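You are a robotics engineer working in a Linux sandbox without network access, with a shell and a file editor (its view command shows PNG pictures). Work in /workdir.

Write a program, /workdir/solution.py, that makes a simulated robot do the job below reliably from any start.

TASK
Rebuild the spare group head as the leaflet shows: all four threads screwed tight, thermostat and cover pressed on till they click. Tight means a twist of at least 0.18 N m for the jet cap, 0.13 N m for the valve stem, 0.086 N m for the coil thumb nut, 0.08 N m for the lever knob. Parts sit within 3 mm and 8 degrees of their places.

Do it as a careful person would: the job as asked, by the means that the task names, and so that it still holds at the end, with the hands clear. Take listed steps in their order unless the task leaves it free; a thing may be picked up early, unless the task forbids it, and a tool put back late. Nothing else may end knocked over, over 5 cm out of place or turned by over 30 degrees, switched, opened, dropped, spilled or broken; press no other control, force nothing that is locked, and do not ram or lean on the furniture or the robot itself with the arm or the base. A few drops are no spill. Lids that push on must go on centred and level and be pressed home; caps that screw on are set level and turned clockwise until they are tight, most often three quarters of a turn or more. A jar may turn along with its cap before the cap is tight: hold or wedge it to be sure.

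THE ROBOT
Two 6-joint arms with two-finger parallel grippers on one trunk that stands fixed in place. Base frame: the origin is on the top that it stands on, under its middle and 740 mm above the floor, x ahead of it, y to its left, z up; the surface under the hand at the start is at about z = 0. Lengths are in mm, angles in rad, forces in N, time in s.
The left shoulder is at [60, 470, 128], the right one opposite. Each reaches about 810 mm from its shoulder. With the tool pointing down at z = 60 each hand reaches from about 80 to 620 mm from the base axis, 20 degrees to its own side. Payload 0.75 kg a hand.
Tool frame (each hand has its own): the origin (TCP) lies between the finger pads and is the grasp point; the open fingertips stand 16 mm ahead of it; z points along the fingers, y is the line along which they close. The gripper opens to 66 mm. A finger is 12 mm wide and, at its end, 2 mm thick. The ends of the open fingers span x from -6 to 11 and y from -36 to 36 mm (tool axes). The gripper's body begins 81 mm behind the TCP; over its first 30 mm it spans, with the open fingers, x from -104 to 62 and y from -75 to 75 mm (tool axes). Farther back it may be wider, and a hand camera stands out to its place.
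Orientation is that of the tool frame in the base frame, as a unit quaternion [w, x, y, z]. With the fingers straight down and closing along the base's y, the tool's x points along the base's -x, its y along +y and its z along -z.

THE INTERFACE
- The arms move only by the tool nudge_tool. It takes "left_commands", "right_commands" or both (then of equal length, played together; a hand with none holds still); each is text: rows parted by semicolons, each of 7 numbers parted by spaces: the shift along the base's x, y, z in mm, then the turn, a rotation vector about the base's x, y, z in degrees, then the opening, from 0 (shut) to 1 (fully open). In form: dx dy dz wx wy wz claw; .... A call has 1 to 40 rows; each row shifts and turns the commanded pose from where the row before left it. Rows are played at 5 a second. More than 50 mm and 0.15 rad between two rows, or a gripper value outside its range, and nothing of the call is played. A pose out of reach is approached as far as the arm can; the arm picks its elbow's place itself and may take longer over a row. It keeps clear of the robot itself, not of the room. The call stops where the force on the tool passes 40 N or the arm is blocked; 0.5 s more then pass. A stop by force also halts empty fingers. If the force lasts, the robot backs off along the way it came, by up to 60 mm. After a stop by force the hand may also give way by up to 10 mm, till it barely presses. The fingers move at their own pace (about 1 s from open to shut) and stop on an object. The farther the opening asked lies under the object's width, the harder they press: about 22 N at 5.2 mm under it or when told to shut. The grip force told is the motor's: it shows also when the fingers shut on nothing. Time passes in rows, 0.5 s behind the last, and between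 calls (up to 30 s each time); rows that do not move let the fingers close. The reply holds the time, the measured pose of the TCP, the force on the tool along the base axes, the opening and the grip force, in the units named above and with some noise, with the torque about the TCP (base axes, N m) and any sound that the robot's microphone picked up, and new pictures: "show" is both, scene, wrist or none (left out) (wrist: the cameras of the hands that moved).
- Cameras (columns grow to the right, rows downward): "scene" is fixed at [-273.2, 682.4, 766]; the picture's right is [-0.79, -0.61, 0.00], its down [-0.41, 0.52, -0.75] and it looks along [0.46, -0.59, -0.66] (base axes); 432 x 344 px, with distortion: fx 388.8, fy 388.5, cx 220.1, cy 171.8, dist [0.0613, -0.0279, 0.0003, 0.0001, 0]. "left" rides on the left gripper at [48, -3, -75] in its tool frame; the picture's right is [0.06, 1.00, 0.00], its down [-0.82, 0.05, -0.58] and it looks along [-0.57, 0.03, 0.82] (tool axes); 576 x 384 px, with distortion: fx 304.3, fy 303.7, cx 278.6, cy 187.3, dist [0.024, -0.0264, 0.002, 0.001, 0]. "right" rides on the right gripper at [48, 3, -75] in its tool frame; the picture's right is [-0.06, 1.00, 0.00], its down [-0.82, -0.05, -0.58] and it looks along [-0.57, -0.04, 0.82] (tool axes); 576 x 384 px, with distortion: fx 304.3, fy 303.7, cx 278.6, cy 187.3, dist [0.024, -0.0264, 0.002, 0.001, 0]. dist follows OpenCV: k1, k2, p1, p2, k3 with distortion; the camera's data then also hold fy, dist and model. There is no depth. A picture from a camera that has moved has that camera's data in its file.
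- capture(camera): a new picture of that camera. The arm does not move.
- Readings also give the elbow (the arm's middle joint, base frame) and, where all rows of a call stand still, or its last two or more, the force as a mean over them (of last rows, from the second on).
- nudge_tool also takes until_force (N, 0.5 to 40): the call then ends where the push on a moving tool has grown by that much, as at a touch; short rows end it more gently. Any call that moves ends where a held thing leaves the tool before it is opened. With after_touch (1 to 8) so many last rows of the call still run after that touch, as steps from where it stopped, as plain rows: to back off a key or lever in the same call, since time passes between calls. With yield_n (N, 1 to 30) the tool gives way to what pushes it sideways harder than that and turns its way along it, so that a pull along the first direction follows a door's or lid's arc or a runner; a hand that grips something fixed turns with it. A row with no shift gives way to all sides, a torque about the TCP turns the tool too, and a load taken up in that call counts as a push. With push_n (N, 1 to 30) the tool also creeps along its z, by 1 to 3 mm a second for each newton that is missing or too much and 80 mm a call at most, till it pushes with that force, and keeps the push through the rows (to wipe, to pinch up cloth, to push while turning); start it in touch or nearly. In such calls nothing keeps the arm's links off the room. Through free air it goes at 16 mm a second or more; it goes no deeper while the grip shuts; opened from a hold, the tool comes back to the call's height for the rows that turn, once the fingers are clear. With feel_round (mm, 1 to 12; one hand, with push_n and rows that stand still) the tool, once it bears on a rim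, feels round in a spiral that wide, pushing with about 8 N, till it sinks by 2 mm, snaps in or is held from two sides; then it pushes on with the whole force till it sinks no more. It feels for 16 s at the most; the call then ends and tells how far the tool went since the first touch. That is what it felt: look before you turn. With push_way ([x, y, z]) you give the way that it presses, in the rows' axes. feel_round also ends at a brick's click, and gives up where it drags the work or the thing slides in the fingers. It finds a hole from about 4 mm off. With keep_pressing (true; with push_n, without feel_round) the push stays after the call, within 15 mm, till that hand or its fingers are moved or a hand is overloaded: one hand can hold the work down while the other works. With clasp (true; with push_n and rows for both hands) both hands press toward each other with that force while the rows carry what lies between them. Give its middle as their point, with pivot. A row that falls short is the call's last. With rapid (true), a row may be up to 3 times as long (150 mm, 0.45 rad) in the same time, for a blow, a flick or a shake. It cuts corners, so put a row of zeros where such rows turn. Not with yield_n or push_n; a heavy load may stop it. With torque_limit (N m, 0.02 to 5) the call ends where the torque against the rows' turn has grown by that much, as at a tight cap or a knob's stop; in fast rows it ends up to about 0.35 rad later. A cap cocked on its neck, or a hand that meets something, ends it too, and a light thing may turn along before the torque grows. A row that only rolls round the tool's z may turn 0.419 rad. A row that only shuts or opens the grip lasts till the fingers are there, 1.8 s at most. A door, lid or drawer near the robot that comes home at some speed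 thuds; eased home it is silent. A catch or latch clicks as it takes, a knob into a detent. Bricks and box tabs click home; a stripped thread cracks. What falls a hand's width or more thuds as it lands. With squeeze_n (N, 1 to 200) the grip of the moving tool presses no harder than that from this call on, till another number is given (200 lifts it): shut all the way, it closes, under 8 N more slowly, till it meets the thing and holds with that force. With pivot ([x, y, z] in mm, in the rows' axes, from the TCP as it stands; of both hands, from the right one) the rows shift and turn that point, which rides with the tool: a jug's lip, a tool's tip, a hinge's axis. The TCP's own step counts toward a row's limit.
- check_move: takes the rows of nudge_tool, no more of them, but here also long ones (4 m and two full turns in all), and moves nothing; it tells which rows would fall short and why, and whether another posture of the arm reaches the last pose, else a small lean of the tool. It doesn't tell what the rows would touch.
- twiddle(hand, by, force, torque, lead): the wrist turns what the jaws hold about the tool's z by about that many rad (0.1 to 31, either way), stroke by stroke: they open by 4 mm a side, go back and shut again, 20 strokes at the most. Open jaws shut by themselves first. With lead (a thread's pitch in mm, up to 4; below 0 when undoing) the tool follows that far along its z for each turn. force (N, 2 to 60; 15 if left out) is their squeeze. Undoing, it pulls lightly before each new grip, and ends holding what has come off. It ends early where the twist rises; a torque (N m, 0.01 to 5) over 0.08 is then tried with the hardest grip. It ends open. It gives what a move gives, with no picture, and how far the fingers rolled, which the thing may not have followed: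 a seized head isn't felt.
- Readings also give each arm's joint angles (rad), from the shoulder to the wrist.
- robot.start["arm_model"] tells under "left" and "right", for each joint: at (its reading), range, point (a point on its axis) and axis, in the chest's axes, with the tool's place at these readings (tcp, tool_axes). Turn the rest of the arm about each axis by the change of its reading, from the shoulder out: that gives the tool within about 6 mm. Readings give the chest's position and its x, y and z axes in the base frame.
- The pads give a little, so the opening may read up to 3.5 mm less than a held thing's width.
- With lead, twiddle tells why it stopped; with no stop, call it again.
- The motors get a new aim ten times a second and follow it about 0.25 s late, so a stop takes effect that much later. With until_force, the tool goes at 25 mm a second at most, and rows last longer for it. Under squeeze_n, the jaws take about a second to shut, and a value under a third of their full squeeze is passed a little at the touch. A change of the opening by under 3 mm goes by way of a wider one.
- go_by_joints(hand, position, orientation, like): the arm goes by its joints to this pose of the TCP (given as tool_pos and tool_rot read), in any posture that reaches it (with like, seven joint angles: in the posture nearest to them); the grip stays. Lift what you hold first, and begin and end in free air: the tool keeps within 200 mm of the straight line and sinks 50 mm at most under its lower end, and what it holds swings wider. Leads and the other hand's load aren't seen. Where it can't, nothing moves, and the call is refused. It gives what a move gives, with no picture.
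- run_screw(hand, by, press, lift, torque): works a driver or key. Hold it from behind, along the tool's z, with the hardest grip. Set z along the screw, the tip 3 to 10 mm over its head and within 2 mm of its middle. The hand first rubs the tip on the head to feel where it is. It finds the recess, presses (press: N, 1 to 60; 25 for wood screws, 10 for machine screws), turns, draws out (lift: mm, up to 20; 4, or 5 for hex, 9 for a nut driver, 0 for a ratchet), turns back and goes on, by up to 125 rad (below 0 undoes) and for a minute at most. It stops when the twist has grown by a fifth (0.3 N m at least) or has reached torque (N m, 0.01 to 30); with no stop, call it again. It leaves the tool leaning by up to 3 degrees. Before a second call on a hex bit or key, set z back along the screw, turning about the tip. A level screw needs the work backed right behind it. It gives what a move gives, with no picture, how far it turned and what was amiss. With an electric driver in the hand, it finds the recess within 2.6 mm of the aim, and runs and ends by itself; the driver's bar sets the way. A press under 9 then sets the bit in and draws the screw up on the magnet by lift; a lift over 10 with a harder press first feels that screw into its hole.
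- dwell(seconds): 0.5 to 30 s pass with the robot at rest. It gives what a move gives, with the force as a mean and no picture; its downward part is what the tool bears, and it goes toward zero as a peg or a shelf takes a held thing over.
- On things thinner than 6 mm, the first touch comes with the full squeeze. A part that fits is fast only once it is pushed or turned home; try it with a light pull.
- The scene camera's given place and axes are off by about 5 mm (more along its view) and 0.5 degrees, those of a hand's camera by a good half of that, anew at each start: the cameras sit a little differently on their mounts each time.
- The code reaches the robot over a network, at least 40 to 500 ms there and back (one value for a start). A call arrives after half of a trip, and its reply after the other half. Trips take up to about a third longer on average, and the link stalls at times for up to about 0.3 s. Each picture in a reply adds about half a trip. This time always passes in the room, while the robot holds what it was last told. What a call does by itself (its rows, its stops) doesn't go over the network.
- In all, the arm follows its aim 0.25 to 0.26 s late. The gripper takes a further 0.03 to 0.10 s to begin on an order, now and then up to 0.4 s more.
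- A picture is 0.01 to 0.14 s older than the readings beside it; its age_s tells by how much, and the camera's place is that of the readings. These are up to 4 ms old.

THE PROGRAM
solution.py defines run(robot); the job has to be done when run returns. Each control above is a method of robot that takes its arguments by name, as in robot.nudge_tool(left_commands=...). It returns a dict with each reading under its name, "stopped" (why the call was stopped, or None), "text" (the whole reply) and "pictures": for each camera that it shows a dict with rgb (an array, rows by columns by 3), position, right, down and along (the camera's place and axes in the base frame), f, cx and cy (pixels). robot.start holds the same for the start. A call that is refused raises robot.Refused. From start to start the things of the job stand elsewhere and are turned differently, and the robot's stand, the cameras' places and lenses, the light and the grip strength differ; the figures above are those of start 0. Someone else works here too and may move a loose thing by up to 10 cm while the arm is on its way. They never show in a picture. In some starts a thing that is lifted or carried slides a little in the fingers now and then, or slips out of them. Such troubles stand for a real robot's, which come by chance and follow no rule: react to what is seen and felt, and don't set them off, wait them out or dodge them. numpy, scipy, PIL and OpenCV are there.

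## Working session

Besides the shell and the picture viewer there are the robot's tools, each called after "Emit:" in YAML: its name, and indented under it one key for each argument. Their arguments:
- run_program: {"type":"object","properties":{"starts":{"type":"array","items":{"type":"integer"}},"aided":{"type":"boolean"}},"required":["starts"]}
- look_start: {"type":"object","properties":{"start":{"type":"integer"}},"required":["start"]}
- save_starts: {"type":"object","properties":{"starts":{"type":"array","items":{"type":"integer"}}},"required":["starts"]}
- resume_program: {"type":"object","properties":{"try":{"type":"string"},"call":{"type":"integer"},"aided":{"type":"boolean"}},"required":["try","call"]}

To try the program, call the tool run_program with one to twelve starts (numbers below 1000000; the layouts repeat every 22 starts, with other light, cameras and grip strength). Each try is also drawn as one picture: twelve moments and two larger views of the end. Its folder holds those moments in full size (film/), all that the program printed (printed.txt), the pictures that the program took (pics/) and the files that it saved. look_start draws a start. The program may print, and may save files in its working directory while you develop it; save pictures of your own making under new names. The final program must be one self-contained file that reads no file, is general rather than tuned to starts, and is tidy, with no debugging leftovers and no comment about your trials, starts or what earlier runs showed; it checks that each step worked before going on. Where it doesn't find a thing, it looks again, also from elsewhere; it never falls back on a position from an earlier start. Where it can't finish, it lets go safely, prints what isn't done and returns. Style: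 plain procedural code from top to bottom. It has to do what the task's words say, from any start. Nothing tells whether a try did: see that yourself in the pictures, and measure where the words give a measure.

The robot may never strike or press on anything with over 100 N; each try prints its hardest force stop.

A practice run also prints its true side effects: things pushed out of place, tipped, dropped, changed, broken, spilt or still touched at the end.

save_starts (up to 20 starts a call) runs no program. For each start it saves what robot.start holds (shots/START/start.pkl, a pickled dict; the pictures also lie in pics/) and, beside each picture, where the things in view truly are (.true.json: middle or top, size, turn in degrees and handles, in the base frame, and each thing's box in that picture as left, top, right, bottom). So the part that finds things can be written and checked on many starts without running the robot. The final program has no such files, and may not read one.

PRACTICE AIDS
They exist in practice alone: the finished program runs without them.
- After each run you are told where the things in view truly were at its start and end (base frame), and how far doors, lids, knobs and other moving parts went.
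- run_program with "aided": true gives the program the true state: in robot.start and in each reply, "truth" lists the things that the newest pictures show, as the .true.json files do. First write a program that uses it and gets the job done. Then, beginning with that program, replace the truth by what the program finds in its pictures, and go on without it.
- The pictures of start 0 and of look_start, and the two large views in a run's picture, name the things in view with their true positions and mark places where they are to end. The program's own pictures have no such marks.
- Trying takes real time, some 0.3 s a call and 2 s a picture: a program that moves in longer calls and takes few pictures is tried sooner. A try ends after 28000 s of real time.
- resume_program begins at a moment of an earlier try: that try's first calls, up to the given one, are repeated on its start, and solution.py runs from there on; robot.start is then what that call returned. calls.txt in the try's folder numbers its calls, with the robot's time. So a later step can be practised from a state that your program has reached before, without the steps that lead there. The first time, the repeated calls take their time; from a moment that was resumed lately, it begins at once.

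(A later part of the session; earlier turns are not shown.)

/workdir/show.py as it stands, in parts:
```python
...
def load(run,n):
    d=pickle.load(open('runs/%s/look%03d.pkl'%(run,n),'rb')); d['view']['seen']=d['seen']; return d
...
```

```bash
cd /workdir; cat src/e_motion.py src/f_job.py
```

```text
# ---------------------------------------------------------------- moving

JOINT_NOISE = np.array([.7, 2.5, 1.2, 3, 3.5, 2]) / 1000  # how far from its aim a driven joint comes to rest
IDLE = np.array([.5, .7, .5, .3, .3, .3])                 # how near its band's edge a joint that stands is left
LEARNING = np.array([.6, .6, .6, .3, .3, .3])             # the share of a joint's miss that is allowed for next time
STIFFNESS = np.array([43, 265, 227, 10, 37, 10]) * 1000.   # N mm per rad
ROUGH = spread(1.2, 1.2, .2, .5)                          # what counts as equally bad errors on the way ...
FINE = spread(.4, .5, 1, 2)                               # ... just before a touch ...
UPRIGHT = spread(.5, .8, .25, 1)                          # ... and along a part or its socket
PLACE_ONLY = spread(1, 1, 1e4, 1e4)
FINGERTIPS = rise(TIP)
POSTS = [(*SHOULDER[hand][:2], 80, 160) for hand in HANDS] + [(0, 0, 55, 110)]


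class Trouble(Exception):
    """A step did not work."""


def call(control, **arguments):
    reply = getattr(STATE['robot'], control)(**arguments)
    take_readings(reply)
    STATE['heard'] += [sound for sound in ('snap', 'pop') if sound in reply.get('heard', '')]
    return reply


def slack(hand, angles):
    """By friction each joint rests anywhere in a band beside its command: the bands' middles and half widths."""
    reach = norm(kinematics(hand, angles)[0][:2, 3] - SHOULDER[hand][:2])
    return (np.array([0, .07 * reach - 22, 5, 0, 1, 0]) / 1000 + ARMS[hand]['sag'],
            np.array([3.3, 5 + .03 * reach, 5.5, 3.5, 4, 1.5]) / 1000)


def lead(hand):
    """Per joint, from -1 to 1: toward which edge of its band the command pulls it."""
    arm = ARMS[hand]
    middle, half = slack(hand, arm['angles'])
    return np.clip((arm['command'] + middle - arm['angles']) / half, -1, 1)


def rows_between(hand, first, second):
    step = difference(kinematics(hand, second)[0], kinematics(hand, first)[0])
    count = int(max(norm(step[:3]) / 48, norm(step[3:]) / .145)) + 1
    return [np.r_[step[:3], step[3:] / DEG] / count] * count


def as_commands(hand, rows):
    claw = ARMS[hand]['claw']
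    return {hand + '_commands': ';'.join(' '.join('%.4f' % value for value in (*row, claw)) for row in rows)}


def follow(hand, path, take_up=.0005, opening=None, rest=1, touch=False, relax=False, **options):
    """Plays a path of joint angles, each command set ahead of its joint by the friction band."""
    arm = ARMS[hand]
    if opening is not None:
        arm['claw'] = float(np.clip(opening / FULL_OPENING, 0, 1))
    previous, side, command, rows = arm['angles'], lead(hand), arm['command'], []
    for angles in path:
        driven = abs(angles - previous) > 1e-5
        side = np.clip(side + 2 * (angles - previous) / take_up * len(path) ** .5, -1, 1)
        middle, half = slack(hand, angles)
        aim = np.where(driven | relax, angles - middle + half * side * np.where(driven, 1, IDLE), command)
        rows += rows_between(hand, command, aim)
        previous, command = angles, aim
    rows += [np.zeros(6)] * rest
    start = arm['angles']
    for first in range(0, len(rows), 40):
        reply = call('nudge_tool', **as_commands(hand, rows[first:first + 40]), **options)
        if reply['stopped'] or 'out of reach' in reply['text']:
            arm.update(command=arm['angles'], adrift=True)
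            return False
    arm['command'] = command
    if path and not touch:
        asked, missed = previous - start, driven * (arm['angles'] - previous)
        stuck = driven & (abs(asked) > .0005) & ((arm['angles'] - start) * asked < .3 * asked ** 2)
        if arm['adrift']:
            arm.update(command=command + missed, adrift=False)
        else:
            arm['sag'] = arm['sag'] + LEARNING * (missed.clip(-.015, .015) - .4 * stuck * side * half)
    return True


def anchor_command(hand):
    """Sets the commanded pose outright, to where the tool is, so that it is known exactly."""
    reply = STATE['reply']
    angles = ARMS[hand]['angles']
    call('go_by_joints', hand=hand, position=reply[hand + '_tool_pos'], orientation=reply[hand + '_tool_rot'],
         like=reply[hand + '_joint angles'])
    ARMS[hand].update(command=angles, adrift=False)


def solve(hand, angles, goal, carried, tolerance=ROUGH, free=slice(None)):
    """The joint readings, near these, at which a frame that rides with the tool comes closest to a goal."""
    angles = angles.copy()
    for _ in range(25):
        tool, columns = kinematics(hand, angles + ARMS[hand]['offsets'])
        frame = tool @ BODIES[hand]['pose'] @ carried
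        rates = rates_at(columns, frame)[:, free] / tolerance[:, None]
        step = np.linalg.lstsq(rates, difference(goal, frame) / tolerance, rcond=None)[0]
        angles[free] += step / max(1, norm(step) / .3)
        if norm(step) < 1e-4:
            break
    return angles


def miss(hand, goal, carried):
    return difference(goal, where(hand) @ carried)


def joint_rates(hand, carried):
    arm = ARMS[hand]
    return rates_at(kinematics(hand, arm['angles'] + arm['offsets'])[1], where(hand) @ carried)


def steer(hand, goal, carried, tolerance=UPRIGHT, pace=8., **options):
    """A short straight move. Joints that would have to turn back through their friction band stay as they are,
    where the others can make up for them."""
    start = where(hand) @ carried
    error = difference(goal, start)
    rates = joint_rates(hand, carried) / tolerance[:, None]
    side, half = lead(hand), slack(hand, ARMS[hand]['angles'])[1]

    def cost(free):
        step = np.linalg.lstsq(rates[:, free], error / tolerance, rcond=None)[0]
        doubt = (JOINT_NOISE[free] + .1 * half[free] * abs(np.sign(step) - side[free])) * norm(rates[:, free], axis=0)
        return norm(rates[:, free] @ step - error / tolerance) ** 2 + norm(doubt) ** 2

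    free = min((list(joints) for size in range(1, 7) for joints in itertools.combinations(range(6), size)), key=cost)
    count = int(max(norm(error[:3]) / pace, norm(error[3:]) / .1)) + 1
    path = [ARMS[hand]['angles']]
    for row in range(count):
        path.append(solve(hand, path[-1], between(start, goal, (row + 1) / count), carried, tolerance, free))
    return follow(hand, path[1:], **options)


def settle(hand, goal, carried, across, up, tries=5):
    """Corrects until the carried frame lies this close to its goal."""
    for attempt in range(tries + 1):
        error = miss(hand, goal, carried)
        if norm(error[:2]) < across and abs(error[2]) < up:
            return True
        if attempt == tries or not steer(hand, goal, carried, ROUGH if norm(error[:2]) > 3 else FINE):
            return False


def line_up(hand, goal, carried, within=.3, tries=6):
    """Sets waist and elbow so that the shoulder alone will lower the carried frame onto its goal."""
    for attempt in range(tries + 1):
        angles, rates = ARMS[hand]['angles'], joint_rates(hand, carried)
        aim = solve(hand, angles, goal, carried, PLACE_ONLY, [0, 1, 2])
        aside = abs(aim - angles) * norm(rates[:2] - np.outer(rates[:2, 1], rates[2] / rates[2, 1]), axis=0)
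        if norm(aside) < within + .03 * attempt:
            return True
        if attempt == tries or not follow(hand, [np.where(aside > within / 2, aim, angles)]):
            return False


def lower(hand, depth, carried, pace=3., **options):
    """Lowers the carried frame by the shoulder alone."""
    step = np.eye(6)[1] * depth / -joint_rates(hand, carried)[2, 1]
    shares = np.linspace(0, 1, int(abs(depth) / pace) + 2)[1:]
    return follow(hand, [ARMS[hand]['angles'] + share * step for share in shares], touch=True, **options)


def press(hand, force, carried):
    """Pushes straight down on the carried frame with a force, reached in steps. No force lets the arm go slack."""
    angles = ARMS[hand]['angles']
    bend = -force * joint_rates(hand, carried)[2] / STIFFNESS
    return follow(hand, [angles + share * bend for share in np.linspace(0, 1, int(force / 4) + 2)[1:]], touch=True,
                  relax=True)


def lift(hand, height, **options):
    return steer(hand, rise(height) @ where(hand) @ FINGERTIPS, FINGERTIPS, **options)


def pillars(skip=()):
    """The known things as upright cylinders: rows of x, y, radius and top."""
    rows = []
    for name, body in BODIES.items():
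        if body['shapes'] and name not in skip and body['parent'] not in HANDS:
            frame = where(name)
            for shape in body['shapes']:
                if 'profile' in shape:
                    for radius, height in shape['profile']:
                        x, y, z = place(frame, shape['centre'] + (0, 0, height))
                        rows.append((x, y, radius, z + radius * norm(frame[2, :2])))
                elif name in PARTS:
                    corners = place(frame, shape['corners'])
                    middle = corners.mean(0)[:2]
                    rows.append((*middle, norm(corners[:, :2] - middle, axis=1).max(), corners[:, 2].max()))
    return np.array(rows)


def travel(hand, goal, carried=FINGERTIPS, margin=22., berth=75., **options):
    """A long move: up over what stands between, across and down. The carried frame is the lowest thing moved."""
    start, things = where(hand) @ carried, pillars()
    line = np.linspace(start[:2, 3], goal[:2, 3], 30)
    near = norm(line[:, None] - things[:, :2], axis=2).min(0) - things[:, 2] < berth
    height = max(start[2, 3], goal[2, 3], things[near, 3].max(initial=0) + margin)
    corners = [start, rise(height - start[2, 3]) @ start, rise(height - goal[2, 3]) @ goal, goal]
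    path = [ARMS[hand]['angles']]
    for first, second in zip(corners, corners[1:]):
        step = difference(second, first)
        size = max(norm(step[:3]) / 32, norm(step[3:]) / .11)
        if size > .1:
            for share in np.linspace(0, 1, int(size) + 3)[1:]:
                share = (share + np.sin(np.pi / 2 * share) ** 2) / 2
                path.append(solve(hand, path[-1], between(first, second, share), carried))
    return follow(hand, path[1:], take_up=.015, rest=2, **options)


def reachable(hand, tools):
    """Whether the arm can take the tool to each of these poses in turn."""
    rows, angles = [], ARMS[hand]['angles']
    previous = kinematics(hand, ARMS[hand]['command'])[0]
    for tool in tools:
        angles = solve(hand, angles, tool, np.eye(4))
        if norm(difference(tool, kinematics(hand, angles + ARMS[hand]['offsets'])[0])[:3]) > 2:
            return False
        step = difference(kinematics(hand, angles)[0], previous)
        rows.append(np.r_[step[:3], step[3:] / DEG])
        previous = kinematics(hand, angles)[0]
    return 'fall short' not in STATE['robot'].check_move(**as_commands(hand, rows))['text']


def fingers(hand, opening, **options):
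    return follow(hand, [], opening=opening, **options)


def crowding(tool, opening, things):
    """How hard the hand would crowd the things at this tool pose."""
    rungs = np.linspace(FINGER[:4], FINGER[4:], 12).reshape(4 * 12, 3)
    knuckle = list(itertools.product(np.linspace(-30, 26, 6), np.linspace(5, 50, 5), [-39]))
    body = list(itertools.product(np.linspace(-104, 62, 12), np.linspace(-75, 75, 10), [-78]))
    points = place(tool, np.vstack([*both_fingers(rungs, opening), *both_fingers(knuckle, opening), body]))
    gap = np.maximum(norm(points[:, None, :2] - things[:, :2], axis=2) - things[:, 2], points[:, 2:] - things[:, 3])
    return ((8 - gap.min(0)).clip(0) ** 2).sum()


# ---------------------------------------------------------------- looking

def family(anchor):
    """An anchor, what stands on it and what the hands hold."""
    return [name for name, body in BODIES.items()
            if body['shapes'] and (name == anchor or body['parent'] in (anchor, *HANDS))]


def anchor_of(name):
    return BODIES[name]['parent'] or name


def look(hand, anchor):
    if hand not in STATE['reply']['pictures']:
        follow(hand, [], show='wrist')
    view = make_view(hand, STATE['reply']['pictures'][hand])
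    names = family(anchor)
    return fit(view, names, [anchor] + [name for name in names if BODIES[name]['parent'] in HANDS])


def view_from(hand, target, distance, bearing, anchor):
    """Looks at a point from this distance, with the fingers straight down."""
    tool = spin(bearing) @ DOWN
    camera = tool @ BODIES[hand + ' camera']['pose']
    tool[:3, 3] = target - distance * camera[:3, :3] @ (0, -.2, .98) - camera[:3, 3]
    travel(hand, tool @ FINGERTIPS, opening=FULL_OPENING, show='wrist')
    return look(hand, anchor)


# ---------------------------------------------------------------- handling

def home(name, height):
    return where('head') @ pose((*PARTS[name]['socket'], height))


def in_head(name):
    """Where a part's foot is, measured from its socket and in height from the table."""
    return (inv(home(name, 0)) @ where(name))[:3, 3]


def top_of(name):
    return max(shape['profile'][:, 1].max() if 'profile' in shape else shape['corners'][:, 2].max()
               for shape in PARTS[name]['shapes'])


def outward(hand, frame):
    """The bearing of a frame from a shoulder."""
    return np.arctan2(*(frame[:2, 3] - SHOULDER[hand][:2])[::-1])


def grip_frame(name, turn, lean=0., ahead=0.):
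    """The fingertips' frame in the part's own."""
    spec = PARTS[name]
    return (spin(turn) @ pose((0, spec.get('rim', 0), spec['grip'] + 3), (0, lean, 0)) @ DOWN @ pose((-ahead, 0, 3)))


def strain(hand, tool):
    """How near to being stretched out the arm is at this tool pose."""
    return (max(0, norm(place(tool, -LINKS[5]) - SHOULDER[hand]) - 520) / 10) ** 2


def grasp_for(hand, name):
    """The grasp that the arm reaches, and that leaves the hand most room, at both ends of the way."""
    spec, things = PARTS[name], np.r_[pillars([name]), POSTS]
    ends = where(name), home(name, spec['seat'])
    ahead = 0 if 'tight' in spec or 'rim' in spec else 2
    natural = outward(hand, ends[0]) - heading(ends[0])

    def cost(choice):
        turn, lean = choice
        tool = grip_frame(name, turn, lean, ahead) @ inv(FINGERTIPS)
        return (sum(crowding(end @ tool, spec['width'] + room, things) for end, room in zip(ends, (10, 6)))
                + sum(4 * (1 - np.cos(heading(end) + turn - outward(hand, end))) for end in ends) + 25 * abs(lean)
                + sum(strain(hand, end @ tool) for end in ends))

    turns = [turn for turn in np.arange(-180, 180, 15) * DEG if np.cos(turn - natural) > -.2
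             and (round(turn / DEG) - spec.get('flats', (0, 15))[0]) % spec.get('flats', (0, 15))[1] == 0]
    for turn, lean in sorted(itertools.product(turns, np.array([0, 12, 18, -12, -22]) * DEG), key=cost)[:40]:
        grasp = grip_frame(name, turn, lean, ahead)
        tools = [rise(height) @ end @ grasp @ inv(FINGERTIPS) for end in ends for height in (45, -10, 45)]
        if reachable(hand, tools):
            return grasp
    raise Trouble(f'the {name} is out of reach')


def come_down(hand, name, grasp):
    """Brings the open fingers round a part."""
    spec = PARTS[name]
    above = top_of(name) - spec['grip']
    travel(hand, rise(above + 22) @ where(name) @ grasp, opening=min(spec['width'] + 30, FULL_OPENING), show='wrist')
    look(hand, anchor_of(name))
    goal = where(name) @ grasp
    steer(hand, rise(above + 7) @ goal, FINGERTIPS, ROUGH, opening=spec['width'] + 10)
    settle(hand, rise(above + 5) @ goal, FINGERTIPS, 2, 4)
    for attempt in range(4):
        steer(hand, rise(.3) @ goal, FINGERTIPS)
        if miss(hand, goal, FINGERTIPS)[2] < -1.2:
            steer(hand, goal, FINGERTIPS, FINE)
        error = miss(hand, goal, FINGERTIPS)
        if norm(error[:2]) < 1.5 + .3 * attempt and -1.2 - .2 * attempt < error[2] < 2:
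            return
        steer(hand, rise(9) @ goal, FINGERTIPS)
    raise Trouble(f'the fingers did not get round the {name}')


def holds(hand, name):
    return -4 < ARMS[hand]['opening'] - PARTS[name]['width'] < 3 and ARMS[hand]['opening'] > .6


def pick(hand, name):
    grasp, anchor = grasp_for(hand, name), anchor_of(name)
    come_down(hand, name, grasp)
    fingers(hand, 0, squeeze_n=200)
    if not holds(hand, name):
        raise Trouble(f'the fingers missed the {name}')
    attach(name, hand)
    contact = grasp @ pose((0, 0, -3))
    loosen(name, np.array([.3, 1, .2, 1.5 * DEG, 1 * DEG, .5 * DEG]), contact)
    inside, rows = BODIES[name]['pose'] @ contact, adjoint(inv(contact)) @ relative(name, hand)
    measure(rows[[1, 3]], [-inside[1, 3], inside[1, 2]], [.15, .5 * DEG])
    if anchor != name:
        loosen(anchor, spread(.7, 0, 0, .2))
    lift(hand, 18, rest=0)


def enter(hand, name):
    """Lowers the held part past the rim of its socket."""
    mouth = PARTS[name]['mouth']
    for attempt in range(5):
        steer(hand, home(name, mouth + 7), BODIES[name]['pose'], ROUGH, show='wrist')
        look(hand, 'head')
        carried = BODIES[name]['pose']
        if abs(in_head(name)[2] - mouth - 6) > 3:
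            steer(hand, home(name, mouth + 5), carried, FINE)
        line_up(hand, home(name, mouth), carried)
        lower(hand, in_head(name)[2] - mouth + 5, carried, rest=2)
        if in_head(name)[2] > mouth - 2:
            press(hand, 4, carried)
        if in_head(name)[2] < mouth - 2:
            return
        look(hand, 'head')
        lift(hand, 14)
    raise Trouble(f'the {name} does not enter its place')


def insert(hand, name):
    spec = PARTS[name]
    size = spec.get('rim', 0) + 75
    travel(hand, home(name, max(spec['mouth'] + 20, spec.get('over', 0))), BODIES[name]['pose'], berth=size, show='wrist')
    if not holds(hand, name):
        raise Trouble(f'the {name} slipped out of the fingers')
    look(hand, 'head')
    STATE['heard'] = []
    enter(hand, name)
    carried = BODIES[name]['pose']
    steer(hand, home(name, spec.get('start', spec['seat']) - 1.5), carried, pace=5, touch=True)
    for force in (8, 12, 16, 20, 24):
        if not spec.get('click') or STATE['heard'][-1:] == ['snap']:
            break
        press(hand, force, carried)
    press(hand, 0, carried)
    look(hand, 'head')


def release(hand, name):
    spec = PARTS[name]
    height = in_head(name)[2]
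    attach(name, 'head')
    fingers(hand, spec['width'] + 7)
    put(name, 'head', pose((*spec['socket'], height if 'tight' in spec else spec['seat'])), spread(.5, 2, 1, 3))
    withdraw(hand, name)


def withdraw(hand, name):
    spec = PARTS[name]
    lift(hand, top_of(name) - spec['grip'] + 14, rest=0)
    fingers(hand, 60, show='wrist')
    loosen('head', spread(.3, 0, 0, .2))
    look(hand, 'head')


def screw(hand, name):
    spec = PARTS[name]
    grasp = grip_frame(name, outward(hand, where(name)) - heading(where(name)))
    come_down(hand, name, grasp)
    for _ in range(4):
        reply = call('twiddle', hand=hand, by=15.6, force=25, torque=1.25 * spec['tight'], lead=1.25)
        if reply['stopped']:
            break
    ARMS[hand].update(command=ARMS[hand]['angles'], adrift=True, claw=ARMS[hand]['opening'] / FULL_OPENING)
    put(name, 'head', pose((*spec['socket'], spec['seat'])), spread(.3, 3, .5, 3))
    withdraw(hand, name)
    anchor_command(hand)


def stand_by(hand):
    side = 1 if hand == 'left' else -1
    travel(hand, pose((200, 290 * side, 190)) @ spin(-side * 55 * DEG) @ DOWN)


def use(hand):
    """Gives the place over the head to one hand."""
    if STATE.get('working', hand) != hand:
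        stand_by(STATE['working'])
    STATE['working'] = hand


def survey():
    for hand in HANDS:
        calibrate_mount(hand)
    for hand in HANDS:
        anchor_command(hand)
    add_body('mat', MAT, None, pose((140, 265, 0), (0, 0, -np.pi / 2)), spread(20, .1, .03, 6))
    add_body('head', HEAD, None, pose((155, 30, 0), (0, 0, -np.pi / 2)), spread(25, .1, .03, 15))
    for name, spec in PARTS.items():
        if spec['slot']:
            add_body(name, spec['shapes'], 'mat', pose(spec['slot']), spread(.3, .05, .3, .5))
    for name, spot in (('jacket', (220, -250)), ('cover', (62, -235))):
        add_body(name, PARTS[name]['shapes'], None, pose((*spot, MAT_TOP), (0, 0, -np.pi / 2)), spread(20, .1, .03, .01))
    use('right')
    view_from('right', where('head')[:3, 3] + (0, 0, 50), 260, 90 * DEG, 'head')
    view_from('right', where('head')[:3, 3] + (0, 0, 50), 190, 40 * DEG, 'head')
    view_from('right', where('jacket')[:3, 3] + (0, 0, 40), 260, 50 * DEG, 'jacket')
    view_from('right', where('cover')[:3, 3] + (0, 0, 20), 230, 90 * DEG, 'cover')
    use('left')
    view_from('left', where('mat')[:3, 3], 300, 0, 'mat')
    view_from('left', where('mat')[:3, 3], 220, -80 * DEG, 'mat')
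    view_from('left', where('head')[:3, 3] + (0, 0, 50), 260, -90 * DEG, 'head')
    view_from('left', where('head')[:3, 3] + (0, 0, 50), 190, -30 * DEG, 'head')


def fit_part(name):
    spec = PARTS[name]
    hand = spec.get('hand', 'left')
    use(hand)
    pick(hand, name)
    insert(hand, name)
    release(hand, name)
    if 'tight' in spec:
        use(spec.get('driver', hand))
        screw(spec.get('driver', hand), name)


def run(robot):
    begin(robot)
    survey()
    for name in PARTS:
        fit_part(name)
```

```bash
cd /workdir; cat src/dev.py lv.sh mk.sh show.py; sed -n '/def script/,$p' solution.py
```

```text
# ======== DEV ONLY
import pickle, time, os, traceback, sys
np.set_printoptions(suppress=True, linewidth=200, precision=2)
DEV = dict(calls=0, n=0, truth={})
def log(*a):
    with open('log.txt', 'a') as f: print(*a, file=f)
def _wrap(name, after):
    f = globals()[name]
    def g(*a, **k):
        r = f(*a, **k); after(r, *a, **k); return r
    globals()[name] = g
def _call(r, control, **k):
    DEV['calls'] += 1
    t = r.get('truth')
    if t:
        for x in (t['things'] if isinstance(t, dict) else t): DEV['truth'].setdefault(DEV['calls'], []).append(x)
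    extra = [l for l in r['text'].split('\n') if not any(l.startswith(p) for p in ('clock', 'left_', 'right_', 'chest', 'left joints', 'right joints', 'stops so far'))]
    if r['stopped'] or control not in ('nudge_tool', 'go_by_joints') or any(l.strip() and 'picture' not in l for l in extra):
        log('   !', DEV['calls'], control, {a: b for a, b in k.items() if 'commands' not in a}, r['stopped'], '|', ' / '.join(l for l in extra if not l.startswith('stopped'))[:700], *([r[k['hand'] + '_tool_pos'], r[k['hand'] + '_grip_width'], r['clock']] if control == 'twiddle' else []))
    with open('calls.pkl', 'ab') as f: pickle.dump((DEV['calls'], control, k, {a: b for a, b in r.items() if a != 'pictures'}, {h: dict(a) for h, a in ARMS.items()}), f)
_wrap('call', _call)
def _mv(tag):
    def after(r, hand, goal, carried=FINGERTIPS, *a, **k):
        e = -miss(hand, goal, carried); rp = STATE['reply']
        log('  %d %s %s t%.0f z%.1f err %5.2f %5.2f %5.2f rot %4.1f %4.1f %4.1f lead %s w%.1f F%s' % (DEV['calls'], hand[0], tag, rp['clock'], goal[2, 3], *e[:3], *e[3:] / DEG, ''.join('+' if x > .6 else '-' if x < -.6 else '0' for x in lead(hand)), rp[hand + '_grip_width'], rp[hand + '_ft_force']))
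    return after
_wrap('steer', _mv('st')); _wrap('travel', _mv('TR'))
def _fing(r, hand, opening, *a, **k): log('  %d fingers %.1f -> %.1f F%.1f' % (DEV['calls'], opening, ARMS[hand]['opening'], STATE['reply'][hand + '_gripper_force']))
_wrap('fingers', _fing)
def _pos(tag):
    def after(r, hand, *a, **k):
        n = DEV.get('part'); rp = STATE['reply']
        log('  %d %s %s %s t%.0f -> %s at' % (DEV['calls'], hand[0], tag, a[0] if np.isscalar(a[0]) else '', rp['clock'], r), in_head(n), 'tilt', (inv(where('head')) @ where(n))[:2, 2] / DEG, ''.join('+' if x > .6 else '-' if x < -.6 else '0' for x in lead(hand)), 'w%.1f F%s' % (rp[hand + '_grip_width'], rp[hand + '_ft_force']))
    return after
_wrap('line_up', _pos('LU')); _wrap('lower', _pos('LO')); _wrap('press', _pos('PR'))
_wrap('grasp_for', lambda r, h, n: log('  grasp turn %.0f lean %.0f checks %d' % (heading(r @ DOWN) / DEG, np.arccos(-r[2, 2]) / DEG, DEV.pop('checks', 0))))
def _chk(r, *a): DEV['checks'] = DEV.get('checks', 0) + 1; DEV['calls'] += 0
_wrap('reachable', _chk)
def _fit(q, view, names, *a, **k):
    DEV['n'] += 1; hand = view['hand']
    held = [n for n in names if BODIES[n]['parent'] == hand]
    log(' LOOK %d call %d' % (DEV['n'], DEV['calls']), ' '.join('%s %.2f/%d' % (n.replace(' ', '_'), x, c) for n, (x, c) in q.items() if c > 3 and (x < .5 or n in held or n in ('head', 'mat', DEV.get('part')))), *[difference(BODIES[n]['pose'] @ rise(0), pose(turn=(0, 0, 0)))[:3] for n in held], *[BODIES[n]['pose'][:2, 2] / DEG for n in held])
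    n = DEV.get('part')
    if n in BODIES and 'head' in BODIES and DEV['calls'] in DEV['truth']:
        T = DEV['truth'][DEV['calls']]; H = [x for x in T if 'head' in x['name']]
        if H and 'head' in names:
            Hf = pose((*H[0]['centre'][:2], 0), (0, 0, H[0]['yaw'] * DEG)) @ pose((-19, 0, 0)); est = place(inv(where('head')) @ where(n), (0, 0, top_of(n) / 2))
            c = min(T, key=lambda x: norm(place(inv(Hf), x['centre']) - est) + 100 * (n.split()[-1] not in x['name']))
            if n.split()[-1] in c['name']: log('    truth', c['name'], place(inv(Hf), c['centre']), 'tilt', c['tilt'], 'yaw', c['yaw'], c['foot_top_z'], 'est', est, {a: b for a, b in c.items() if a not in ('name', 'centre', 'size', 'yaw', 'tilt', 'foot_top_z', 'box')})
    with open('look%03d.pkl' % DEV['n'], 'wb') as f:
        pickle.dump(dict(view={a: view[a] for a in ('rgb', 'f', 'fy', 'cx', 'cy', 'dist', 'hand')}, seen={a: view['seen'][a].astype(np.float32) for a in ('spots', 'found')} if 'seen' in view else None, names=names, q=q, part=DEV.get('part'), opening=ARMS[hand]['opening'], poses={m: where(m) for m in BODIES}, parents={m: b['parent'] for m, b in BODIES.items()}, call=DEV['calls']), f)
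_wrap('fit', _fit)
def checkpoint(tag):
    log('== %s  call %d  t %.0f' % (tag, DEV['calls'], STATE['reply']['clock']))
    with open('ck%04d.pkl' % DEV['calls'], 'wb') as f: pickle.dump((STATE['cov'], {a: b for a, b in STATE.items() if a not in ('robot', 'reply', 'cov')}, ARMS, BODIES, DEV['calls']), f)
def _mark(name):
    f = globals()[name]
    def g(*a, **k):
        for x in a:
            if isinstance(x, str) and x in PARTS: DEV['part'] = x
        checkpoint(name + ' ' + ' '.join(x for x in a if isinstance(x, str))); return f(*a, **k)
    globals()[name] = g
for _n in ('pick', 'insert', 'screw', 'release'): _mark(_n)
def resume(robot, path):
    cov, st, arms, bodies, DEV['calls'] = pickle.load(open(path, 'rb'))
    STATE.update(st, robot=robot, reply=robot.start, cov=cov); ARMS.update(arms); BODIES.clear(); BODIES.update(bodies)
    for n, b in BODIES.items():
        if n in PARTS: b['shapes'] = PARTS[n]['shapes']
        if n == 'head': b['shapes'] = HEAD
        if n == 'mat': b['shapes'] = MAT
    take_readings(robot.start)
_run = run
def run(robot):
    try: script(robot)
    except Exception:
        log(traceback.format_exc()); print(traceback.format_exc()[-600:])
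    log('END calls', DEV['calls'], 'clock', STATE['reply']['clock'], 'cpu', time.process_time())
def which(robot):
    d = [norm(np.subtract(s['left_tool_pos'] + s['right_tool_pos'], robot.start['left_tool_pos'] + robot.start['right_tool_pos'])) + abs(s['pictures']['scene']['f'] - robot.start['pictures']['scene']['f']) for s in (pickle.load(open('/workdir/shots/%d/start.pkl' % k, 'rb')) for k in range(20))]
    return int(np.argmin(d))
#!/bin/bash
# compact log view: lv.sh RUN [from-pattern] [extra grep]
f=/workdir/runs/$1/log.txt
sed -n "/${2:-.}/,\$p" $f | grep -E "^==|^   !|truth|LO |PR |LOOK|Trouble|Error|END|grasp|NOTE${3:+|$3}" | sed -E 's/ +/ /g; s/\[ /[/g; s/\{\}//; s/(LO [0-9]+\.[0-9])[0-9]+/\1/; s/-> True at//' | cut -c1-${W:-170}
#!/bin/bash
# usage: mk.sh [final]   (dev script is read from stdin)
cd /workdir
cat src/[a-z]_*.py > core.py
if [ "$1" = final ]; then cp core.py solution.py; else cat core.py src/dev.py - > solution.py; fi
python3 -m py_compile solution.py && wc -l core.py
import sys,pickle
from dimfit import *
def load(run,n):
    d=pickle.load(open('runs/%s/look%03d.pkl'%(run,n),'rb')); d['view']['seen']=d['seen']; return d
if __name__=='__main__':
    run=sys.argv[1]; r,s,cols=map(int,sys.argv[2].split(',')); ims=[]
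    for a in sys.argv[3:]:
        n,*nm=a.split(':'); d=load(run,int(n)); P=d['poses']; nm=nm[0].replace('_',' ') if nm else d['part']; v=d['view']
        if r==0: ims.append(draw(v,s)); continue
        T=inv(P[v['hand']+' camera'])@P[nm]; ims.append(crop(v,T,[0,0,50 if nm=='head' else 8],r,s))
        cv2.putText(ims[-1],a,(5,20),0,.6,(0,255,255),2)
    mont(ims,cols,'v/a.png')
def script(robot):
    k = int(os.getcwd().split('start')[-1]) if 'start' in os.getcwd() else -1
    begin(robot); survey()
    names = list(PARTS)
    todo = {0: names[:1] + names[4:5], 4: names[1:2] + names[7:8], 1: names[1:2] + names[7:8] + names[12:15], 2: names[16:17]}.get(k, names)
    for name in todo: fit_part(name)
    curve(PARTS[name].get('driver', 'left'), name)
```

```bash
cd /workdir; W=260 ./lv.sh 015_start4 "== screw" | head -70; ls runs/015_start4 runs/015_start4/film
```

```text
== screw left valve stem call 43 t 115
 LOOK 21 call 44 head 0.67/670 valve_stem 0.66/151
 truth valve stem [-25.04 -0.46 100. ] tilt 0 yaw -88.0 [70.0, 130.0] est [-25.55 0.07 99.56] 
 ! 47 twiddle {'hand': 'left', 'by': 15.6, 'force': 25, 'torque': 0.1625, 'lead': 1.25} the grip shut on nothing | fingers rolled: 2.618 / strokes: 2 [171.5, 48.6, 89.5] 5.2 152.9
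 LOOK 22 call 49 head 0.64/718 valve_stem 0.31/146
 truth valve stem [10.96 -29.74 76. ] tilt 89 yaw 138.0 [58.0, 94.0] est [-25.74 -0.28 95.43] 
 LOOK 23 call 51 head 0.62/700 valve_stem 0.31/150
 truth valve stem [10.96 -29.74 76. ] tilt 89 yaw 138.0 [58.0, 94.0] est [-25.76 -0.12 95.79] 
END calls 141 clock 282.4 cpu 26.536375447
runs/015_start4:
calls.pkl
calls.txt
ck0011.pkl
ck0016.pkl
ck0024.pkl
ck0027.pkl
ck0032.pkl
ck0040.pkl
ck0043.pkl
curve.pkl
film
film.png
log.txt
look001.pkl
look002.pkl
look003.pkl
look004.pkl
look005.pkl
look006.pkl
look007.pkl
look008.pkl
look009.pkl
look010.pkl
look011.pkl
look012.pkl
look013.pkl
look014.pkl
look015.pkl
look016.pkl
look017.pkl
look018.pkl
look019.pkl
look020.pkl
look021.pkl
look022.pkl
look023.pkl
pics
printed.txt
solution.py

runs/015_start4/film:
00_0s.png
01_24s.png
02_45s.png
03_56s.png
04_74s.png
05_93s.png
06_114s.png
07_163s.png
08_194s.png
09_216s.png
10_254s.png
11_282s.png
```

```bash
cd /workdir; sed -n '/== pick left valve stem/,/LOOK 23/p' runs/015_start4/log.txt | cut -c1-220; sed -n 40,56p runs/015_start4/calls.txt | cut -c1-250; cat runs/015_start4/printed.txt
```

```text
== pick left valve stem  call 27  t 81
  grasp turn -15 lean 0 checks 1
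  28 l TR t87 z89.6 err  0.66 -2.48  1.69 rot  0.1 -0.1 -0.2 lead +++--0 w56.1 F[0.6, 0.1, 1.5]
 LOOK 16 call 28 mat 0.59/131 valve_stem 0.74/151
  29 l st t90 z74.5 err  0.53 -0.21  0.82 rot  0.3 -0.0 -0.2 lead +++--+ w36.1 F[0.0, -0.7, 1.6]
  30 l st t92 z11.3 err -0.27  0.78 -1.10 rot  0.0 -0.3 -0.2 lead +++000 w36.1 F[-0.6, -0.9, 1.4]
  31 fingers 0.0 -> 26.2 F32.8
  32 l st t95 z27.7 err -0.77  1.79 -3.12 rot  0.4  0.1 -0.0 lead 0--0++ w26.2 F[0.0, 0.0, -3.5]
== insert left valve stem  call 32  t 95
  33 l TR t98 z122.0 err  0.99  0.14  2.58 rot -0.2 -0.0 -0.2 lead -+--0+ w26.2 F[-1.5, 4.0, -2.4]
 LOOK 17 call 33 head 0.59/455 valve_stem 0.60/263 [-0.84  0.02 17.37] [0.62 0.22]
    truth valve stem [-26.01   0.57 155.  ] tilt 0 yaw -88.0 [125.0, 185.0] est [-26.17   1.29 154.36] {}
  34 l st t100 z109.0 err -0.40 -1.84  2.82 rot -0.4 -0.2 -0.2 lead +++0-+ w26.2 F[-0.1, -0.8, 0.9]
 LOOK 18 call 34 head 0.66/469 valve_stem 0.68/266 [-0.83  0.03 17.31] [0.7 0.2]
    truth valve stem [-23.04  -0.53 142.  ] tilt 1 yaw -88.0 [112.0, 172.0] est [-24.18  -0.56 141.65] {}
  35 l st t102 z107.0 err -0.34  0.77 -0.70 rot -0.1 -0.3  0.1 lead -++0-- w26.2 F[0.7, -1.8, 1.2]
  36 l LU  t103 -> True at [  0.3    0.18 106.06] tilt [-0.21 -0.31] -+-0-- w26.2 F[0.0, 3.7, -2.3]
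  37 l LO 9.055904650848333 t105 -> True at [ 0.87  1.59 97.89] tilt [ 0.53 -0.16] 0+-00+ w26.2 F[-0.2, 2.7, -0.4]
  38 l st t107 z68.5 err -0.19 -0.40  0.78 rot -0.0 -0.1  0.1 lead +++0-0 w26.2 F[0.6, 1.7, 13.2]
  39 l PR 0 t108 -> True at [ 0.34 -0.21 69.38] tilt [-0.03 -0.15] 0+0000 w26.2 F[1.4, -0.1, 4.7]
 LOOK 19 call 40 head 0.52/404 valve_seal 0.40/39 valve_stem 0.47/266 [-0.82  0.04 17.31] [0.82 0.24]
    truth valve stem [-25.04  -0.46 100.  ] tilt 0 yaw -88.0 [70.0, 130.0] est [-25.22  -0.08  99.02] {}
== release left valve stem  call 40  t 109
  41 fingers 33.5 -> 33.4 F0.1
  42 l st t114 z141.1 err -0.89  2.77 -0.32 rot  0.1  0.1 -0.2 lead 0--0++ w33.4 F[-0.4, -0.1, -1.5]
  43 fingers 60.0 -> 60.3 F0.1
 LOOK 20 call 43 head 0.64/745 valve_seal 0.37/14 valve_stem 0.67/160
    truth valve stem [-25.04  -0.46 100.  ] tilt 0 yaw -88.0 [70.0, 130.0] est [-25.6    0.12  99.57] {}
== screw left valve stem  call 43  t 115
  44 l TR t119 z151.3 err  0.64 -0.80  1.15 rot -0.5  0.1 -0.1 lead ---00+ w56.3 F[0.8, -1.6, 0.5]
 LOOK 21 call 44 head 0.67/670 valve_stem 0.66/151
    truth valve stem [-25.04  -0.46 100.  ] tilt 0 yaw -88.0 [70.0, 130.0] est [-25.55   0.07  99.56] {}
  45 l st t121 z136.3 err -0.15  1.46  1.59 rot -0.3 -0.3 -0.0 lead +-+0-0 w36.3 F[0.3, -3.6, 0.9]
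  46 l st t124 z73.1 err -0.29 -0.30 -0.53 rot  0.0 -0.3  0.1 lead 0++00- w36.3 F[0.4, -1.6, 1.9]
   ! 47 twiddle {'hand': 'left', 'by': 15.6, 'force': 25, 'torque': 0.1625, 'lead': 1.25} the grip shut on nothing | fingers rolled: 2.618 / strokes: 2 [171.5, 48.6, 89.5] 5.2 152.9
  48 l st t156 z142.2 err -1.26 -2.59  5.84 rot -0.9  0.1 -0.4 lead ----+- w5.2 F[-0.5, 1.0, -2.7]
  49 fingers 60.0 -> 59.7 F0.0
 LOOK 22 call 49 head 0.64/718 valve_stem 0.31/146
    truth valve stem [ 10.96 -29.74  76.  ] tilt 89 yaw 138.0 [58.0, 94.0] est [-25.74  -0.28  95.43] {}
  51 l TR t161 z147.2 err -0.39  0.75  2.04 rot  0.1  0.4 -0.3 lead ++-0-+ w56.8 F[-0.8, 3.8, -0.8]
 LOOK 23 call 51 head 0.62/700 valve_stem 0.31/150
40 107.2 s nudge_tool
41 108.3 s nudge_tool
42 109.2 s nudge_tool
43 111.4 s nudge_tool
44 113.9 s nudge_tool
45 115.2 s nudge_tool
46 118.7 s nudge_tool
47 120.8 s nudge_tool
48 123.5 s nudge_tool
49 152.9 s twiddle
50 155.5 s nudge_tool
51 157.0 s nudge_tool
52 158.4 s go_by_joints
53 161.1 s nudge_tool
54 163.1 s nudge_tool
55 165.9 s nudge_tool
56 167.2 s nudge_tool
```

```bash
cd /workdir; export OPENBLAS_NUM_THREADS=1; python3 show.py 015_start4 0,1,2 19 20 21 22
```

```text
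(no output)
```

View /workdir/v/a.png

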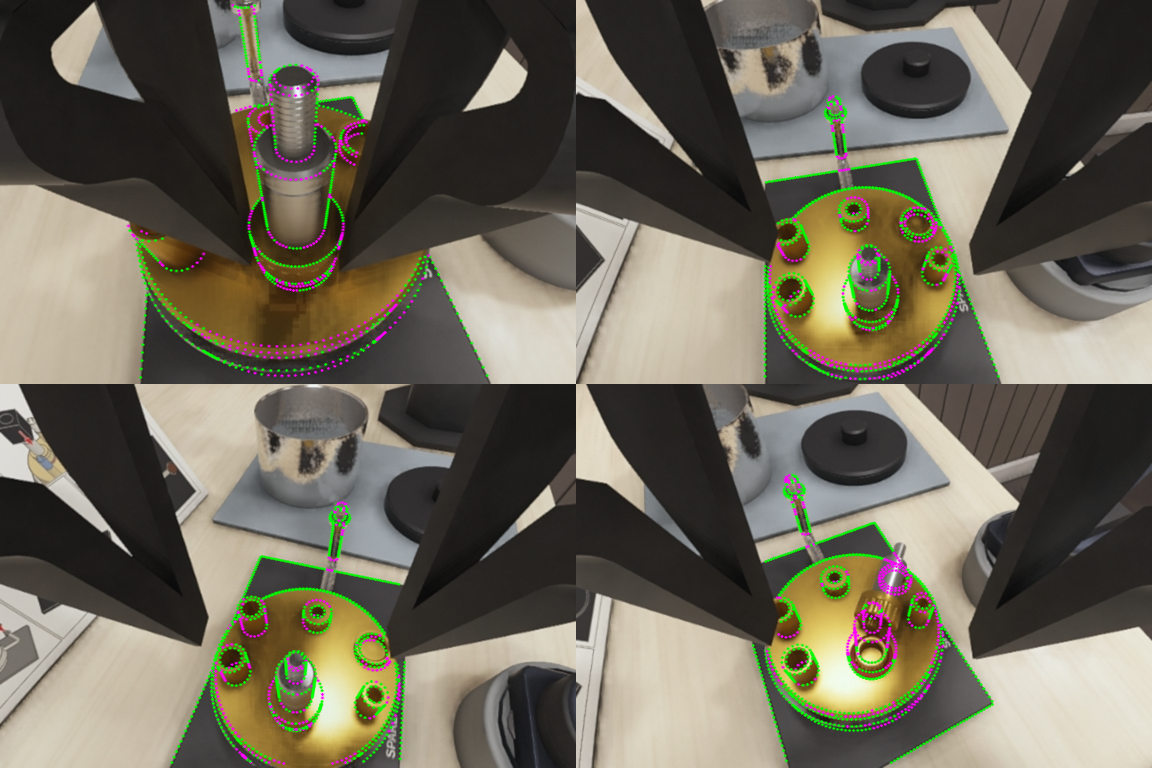

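```bash
cd /workdir; cat > tw.py <<'E'
import pickle,sys,numpy as np
np.set_printoptions(suppress=True,precision=2,linewidth=200)
def calls(run):
    out=[]
    with open('runs/%s/calls.pkl'%run,'rb') as f:
        while True:
            try: out.append(pickle.load(f))
            except EOFError: break
    return out
if __name__=='__main__':
  for run in sys.argv[1:]:
    C=calls(run); print(run)
    for i,(n,c,k,r,A) in enumerate(C):
        if c=='twiddle':
            h=k['hand']; p=C[i-1][3]
            print(' ',n,h,'t %.0f'%(r['clock']-p['clock']),'q0',np.delete(p[h+'_joint angles'],2),'q1',np.delete(r[h+'_joint angles'],2),'d',np.subtract(r[h+'_tool_pos'],p[h+'_tool_pos']),'w',r[h+'_grip_width'],r.get('fingers rolled'),r.get('strokes'),(r['stopped'] or '')[:20])
E
python3 tw.py 012_start* 2>/dev/null; cd runs; python3 -c "
import os;print()" ; cd ..; python3 tw.py $(cd runs; ls -d 01[2-5]_start*)
python3 -c "
import pickle;s=pickle.load(open('shots/0/start.pkl','rb'));print(s['arm_model']['left'])"
```

```text
012_start0
  128 left t 49 q0 [ 1.41  0.47  1.32 -0.02  1.33 -0.02] q1 [ 1.41  0.49  1.31 -0.02  1.35 -2.64] d [-1.2  0.  -1.5] w 61.4 12.008 5 
012_start5
012_start6
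012_start7
013_start0
  35 left t 67 q0 [ 1.41  0.47  1.34 -0.03  1.32 -0.01] q1 [ 1.41  0.49  1.31 -0.03  1.35 -2.75] d [ 2.1 -1.7 -0.7] w 66.0 15.184 6 
013_start1
  105 left t 65 q0 [1.36 0.27 1.68 0.05 1.18 0.06] q1 [ 1.36  0.29  1.66  0.05  1.2  -2.49] d [ 1.2 -0.8 -4.2] w 40.9 18.326 7 
013_start5
013_start6
013_start7
  58 right t 65 q0 [ 1.28  0.25  1.56 -0.02  1.36 -0.03] q1 [ 1.27  0.27  1.55 -0.01  1.37  2.51] d [-1.1 -0.5 -8.2] w 38.4 18.326 7 
014_start0
  51 left t 48 q0 [ 1.41  0.48  1.32 -0.03  1.33 -0.01] q1 [ 1.41  0.49  1.29 -0.02  1.37 -0.56] d [-1.3 -0.4  4.2] w 61.3 10.001 5 
  52 left t 53 q0 [ 1.41  0.49  1.29 -0.02  1.37 -0.56] q1 [ 1.4   0.48  1.33 -0.02  1.35 -0.53] d [ 2.5  8.4 -9.9] w 41.0 10.001 6 
  53 left t 59 q0 [ 1.4   0.48  1.33 -0.02  1.35 -0.53] q1 [ 1.4   0.48  1.35 -0.02  1.29 -2.26] d [-0.8 -7.3 -3.8] w 65.8 1.065 5 the twist at the wri
014_start1
  49 left t 41 q0 [1.37 0.27 1.68 0.05 1.18 0.05] q1 [ 1.36  0.28  1.66  0.06  1.22 -0.49] d [1.  0.9 2.1] w 41.0 10.001 5 
  50 left t 48 q0 [ 1.36  0.28  1.66  0.06  1.22 -0.49] q1 [ 1.36  0.28  1.65  0.06  1.23 -0.2 ] d [0.5 0.2 0.2] w 40.7 8.709 6 the twist at the wri
  117 left t 39 q0 [1.36 0.23 1.56 0.05 1.36 0.06] q1 [ 1.36  0.24  1.55  0.06  1.38 -0.49] d [ 0.   1.1 -1.4] w 31.7 10.001 5 
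  118 left t 39 q0 [ 1.36  0.24  1.55  0.06  1.38 -0.49] q1 [ 1.36  0.24  1.56  0.06  1.36 -1.03] d [ 0.6 -0.9 -3.5] w 31.7 10.001 5 
  119 left t 39 q0 [ 1.36  0.24  1.56  0.06  1.36 -1.03] q1 [ 1.36  0.24  1.56  0.06  1.36 -1.58] d [ 0.2 -0.2 -0.4] w 31.7 10.001 5 
014_start2
  57 right t 40 q0 [1.28 0.23 1.58 0.01 1.33 0.01] q1 [ 1.28  0.24  1.56 -0.    1.36  0.54] d [ 2.  -0.4  3.5] w 37.8 10.001 5 
  58 right t 40 q0 [ 1.28  0.24  1.56 -0.    1.36  0.54] q1 [ 1.28  0.24  1.56 -0.01  1.36  1.09] d [-1.   0.5 -0.9] w 37.8 10.001 5 
  59 right t 40 q0 [ 1.28  0.24  1.56 -0.01  1.36  1.09] q1 [ 1.28  0.24  1.56 -0.01  1.36  1.63] d [ 0.  -0.3  0.1] w 37.6 10.001 5 
015_start0
  48 left t 72 q0 [ 1.41  0.47  1.33 -0.03  1.33 -0.01] q1 [ 1.41  0.48  1.33 -0.03  1.34 -2.6 ] d [ 0.4  2.7 -4.9] w 65.9 15.184 6 
  49 left t 34 q0 [ 1.41  0.48  1.33 -0.03  1.34 -2.6 ] q1 [ 1.41  0.49  1.31 -0.03  1.35  0.38] d [ 1.4 -2.   0.3] w 40.7 3.944 4 the twist at the wri
015_start1
  53 left t 62 q0 [1.36 0.28 1.67 0.05 1.19 0.05] q1 [1.36 0.28 1.66 0.06 1.21 0.22] d [0.3 0.2 0.3] w 40.8 15.603 7 
  54 left t 25 q0 [1.36 0.28 1.66 0.06 1.21 0.22] q1 [ 1.36  0.28  1.66  0.06  1.21 -0.27] d [ 0.   1.  -0.2] w 40.8 3.246 4 the twist at the wri
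  113 left t 59 q0 [1.37 0.23 1.56 0.05 1.36 0.06] q1 [1.37 0.24 1.54 0.05 1.38 0.23] d [ 0.2 -1.1  1.6] w 31.4 15.603 7 
  114 left t 60 q0 [1.37 0.24 1.54 0.05 1.38 0.23] q1 [1.36 0.24 1.56 0.06 1.35 0.4 ] d [ 0.7 -0.3 -8.8] w 31.4 15.603 7 
  115 left t 52 q0 [1.36 0.24 1.56 0.06 1.35 0.4 ] q1 [1.36 0.24 1.59 0.07 1.31 1.94] d [ -0.6   0.6 -10. ] w 51.4 7.313 5 the twist at the wri
015_start2
  33 right t 63 q0 [1.27 0.23 1.58 0.02 1.33 0.  ] q1 [ 1.27  0.25  1.59  0.01  1.32 -0.15] d [-0.8  0.1 -7.9] w 38.5 15.603 7 
  34 right t 62 q0 [ 1.27  0.25  1.59  0.01  1.32 -0.15] q1 [ 1.28  0.25  1.6   0.01  1.31 -0.31] d [-0.9 -0.1 -6.9] w 37.4 15.603 7 
  35 right t 35 q0 [ 1.28  0.25  1.6   0.01  1.31 -0.31] q1 [ 1.28  0.26  1.61  0.01  1.29 -0.17] d [ 0.5  0.8 -3.8] w 35.8 6.126 5 the twist at the wri
015_start4
  47 left t 29 q0 [ 1.36  0.39  1.5  -0.04  1.26  0.01] q1 [ 1.35  0.38  1.52 -0.07  1.32 -0.69] d [ 9.2 19.3 -0.5] w 5.2 2.618 2 the grip shut on not
{'at': [0.29356, -0.33493, 0.0, 1.78826, -0.00035, 1.69768, 0.29199], 'range': [[-3.05433, 3.05433], [-1.81514, 1.22173], [0.0, 0.0], [0.03491, 3.10669], [-3.05433, 3.05433], [-1.8326, 2.19911], [-3.05433, 3.05433]], 'point': [[60.0, 470.0, -48.0], [60.0, 470.0, 0.0], [60.0, 470.0, 0.0], [19.4, 482.3, 302.9], [209.6, 424.8, 326.4], [304.6, 396.1, 338.1], [303.7, 396.4, 233.4]], 'axis': [[0.0, 0.0, -1.0], [0.2893, 0.9572, 0.0], [0.0, 0.0, 0.0], [0.2893, 0.9572, 0.0], [-0.9506, 0.2873, -0.1172], [0.2893, 0.9573, 0.0003], [0.0089, -0.003, 1.0]], 'slides': [False, False, False, False, False, False, False], 'tcp': [302.9, 396.7, 138.4], 'tool_axes': [[-1.0, 0.0006, 0.0081], [0.0006, 1.0, 0.003], [-0.0081, 0.003, -1.0]]}
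```

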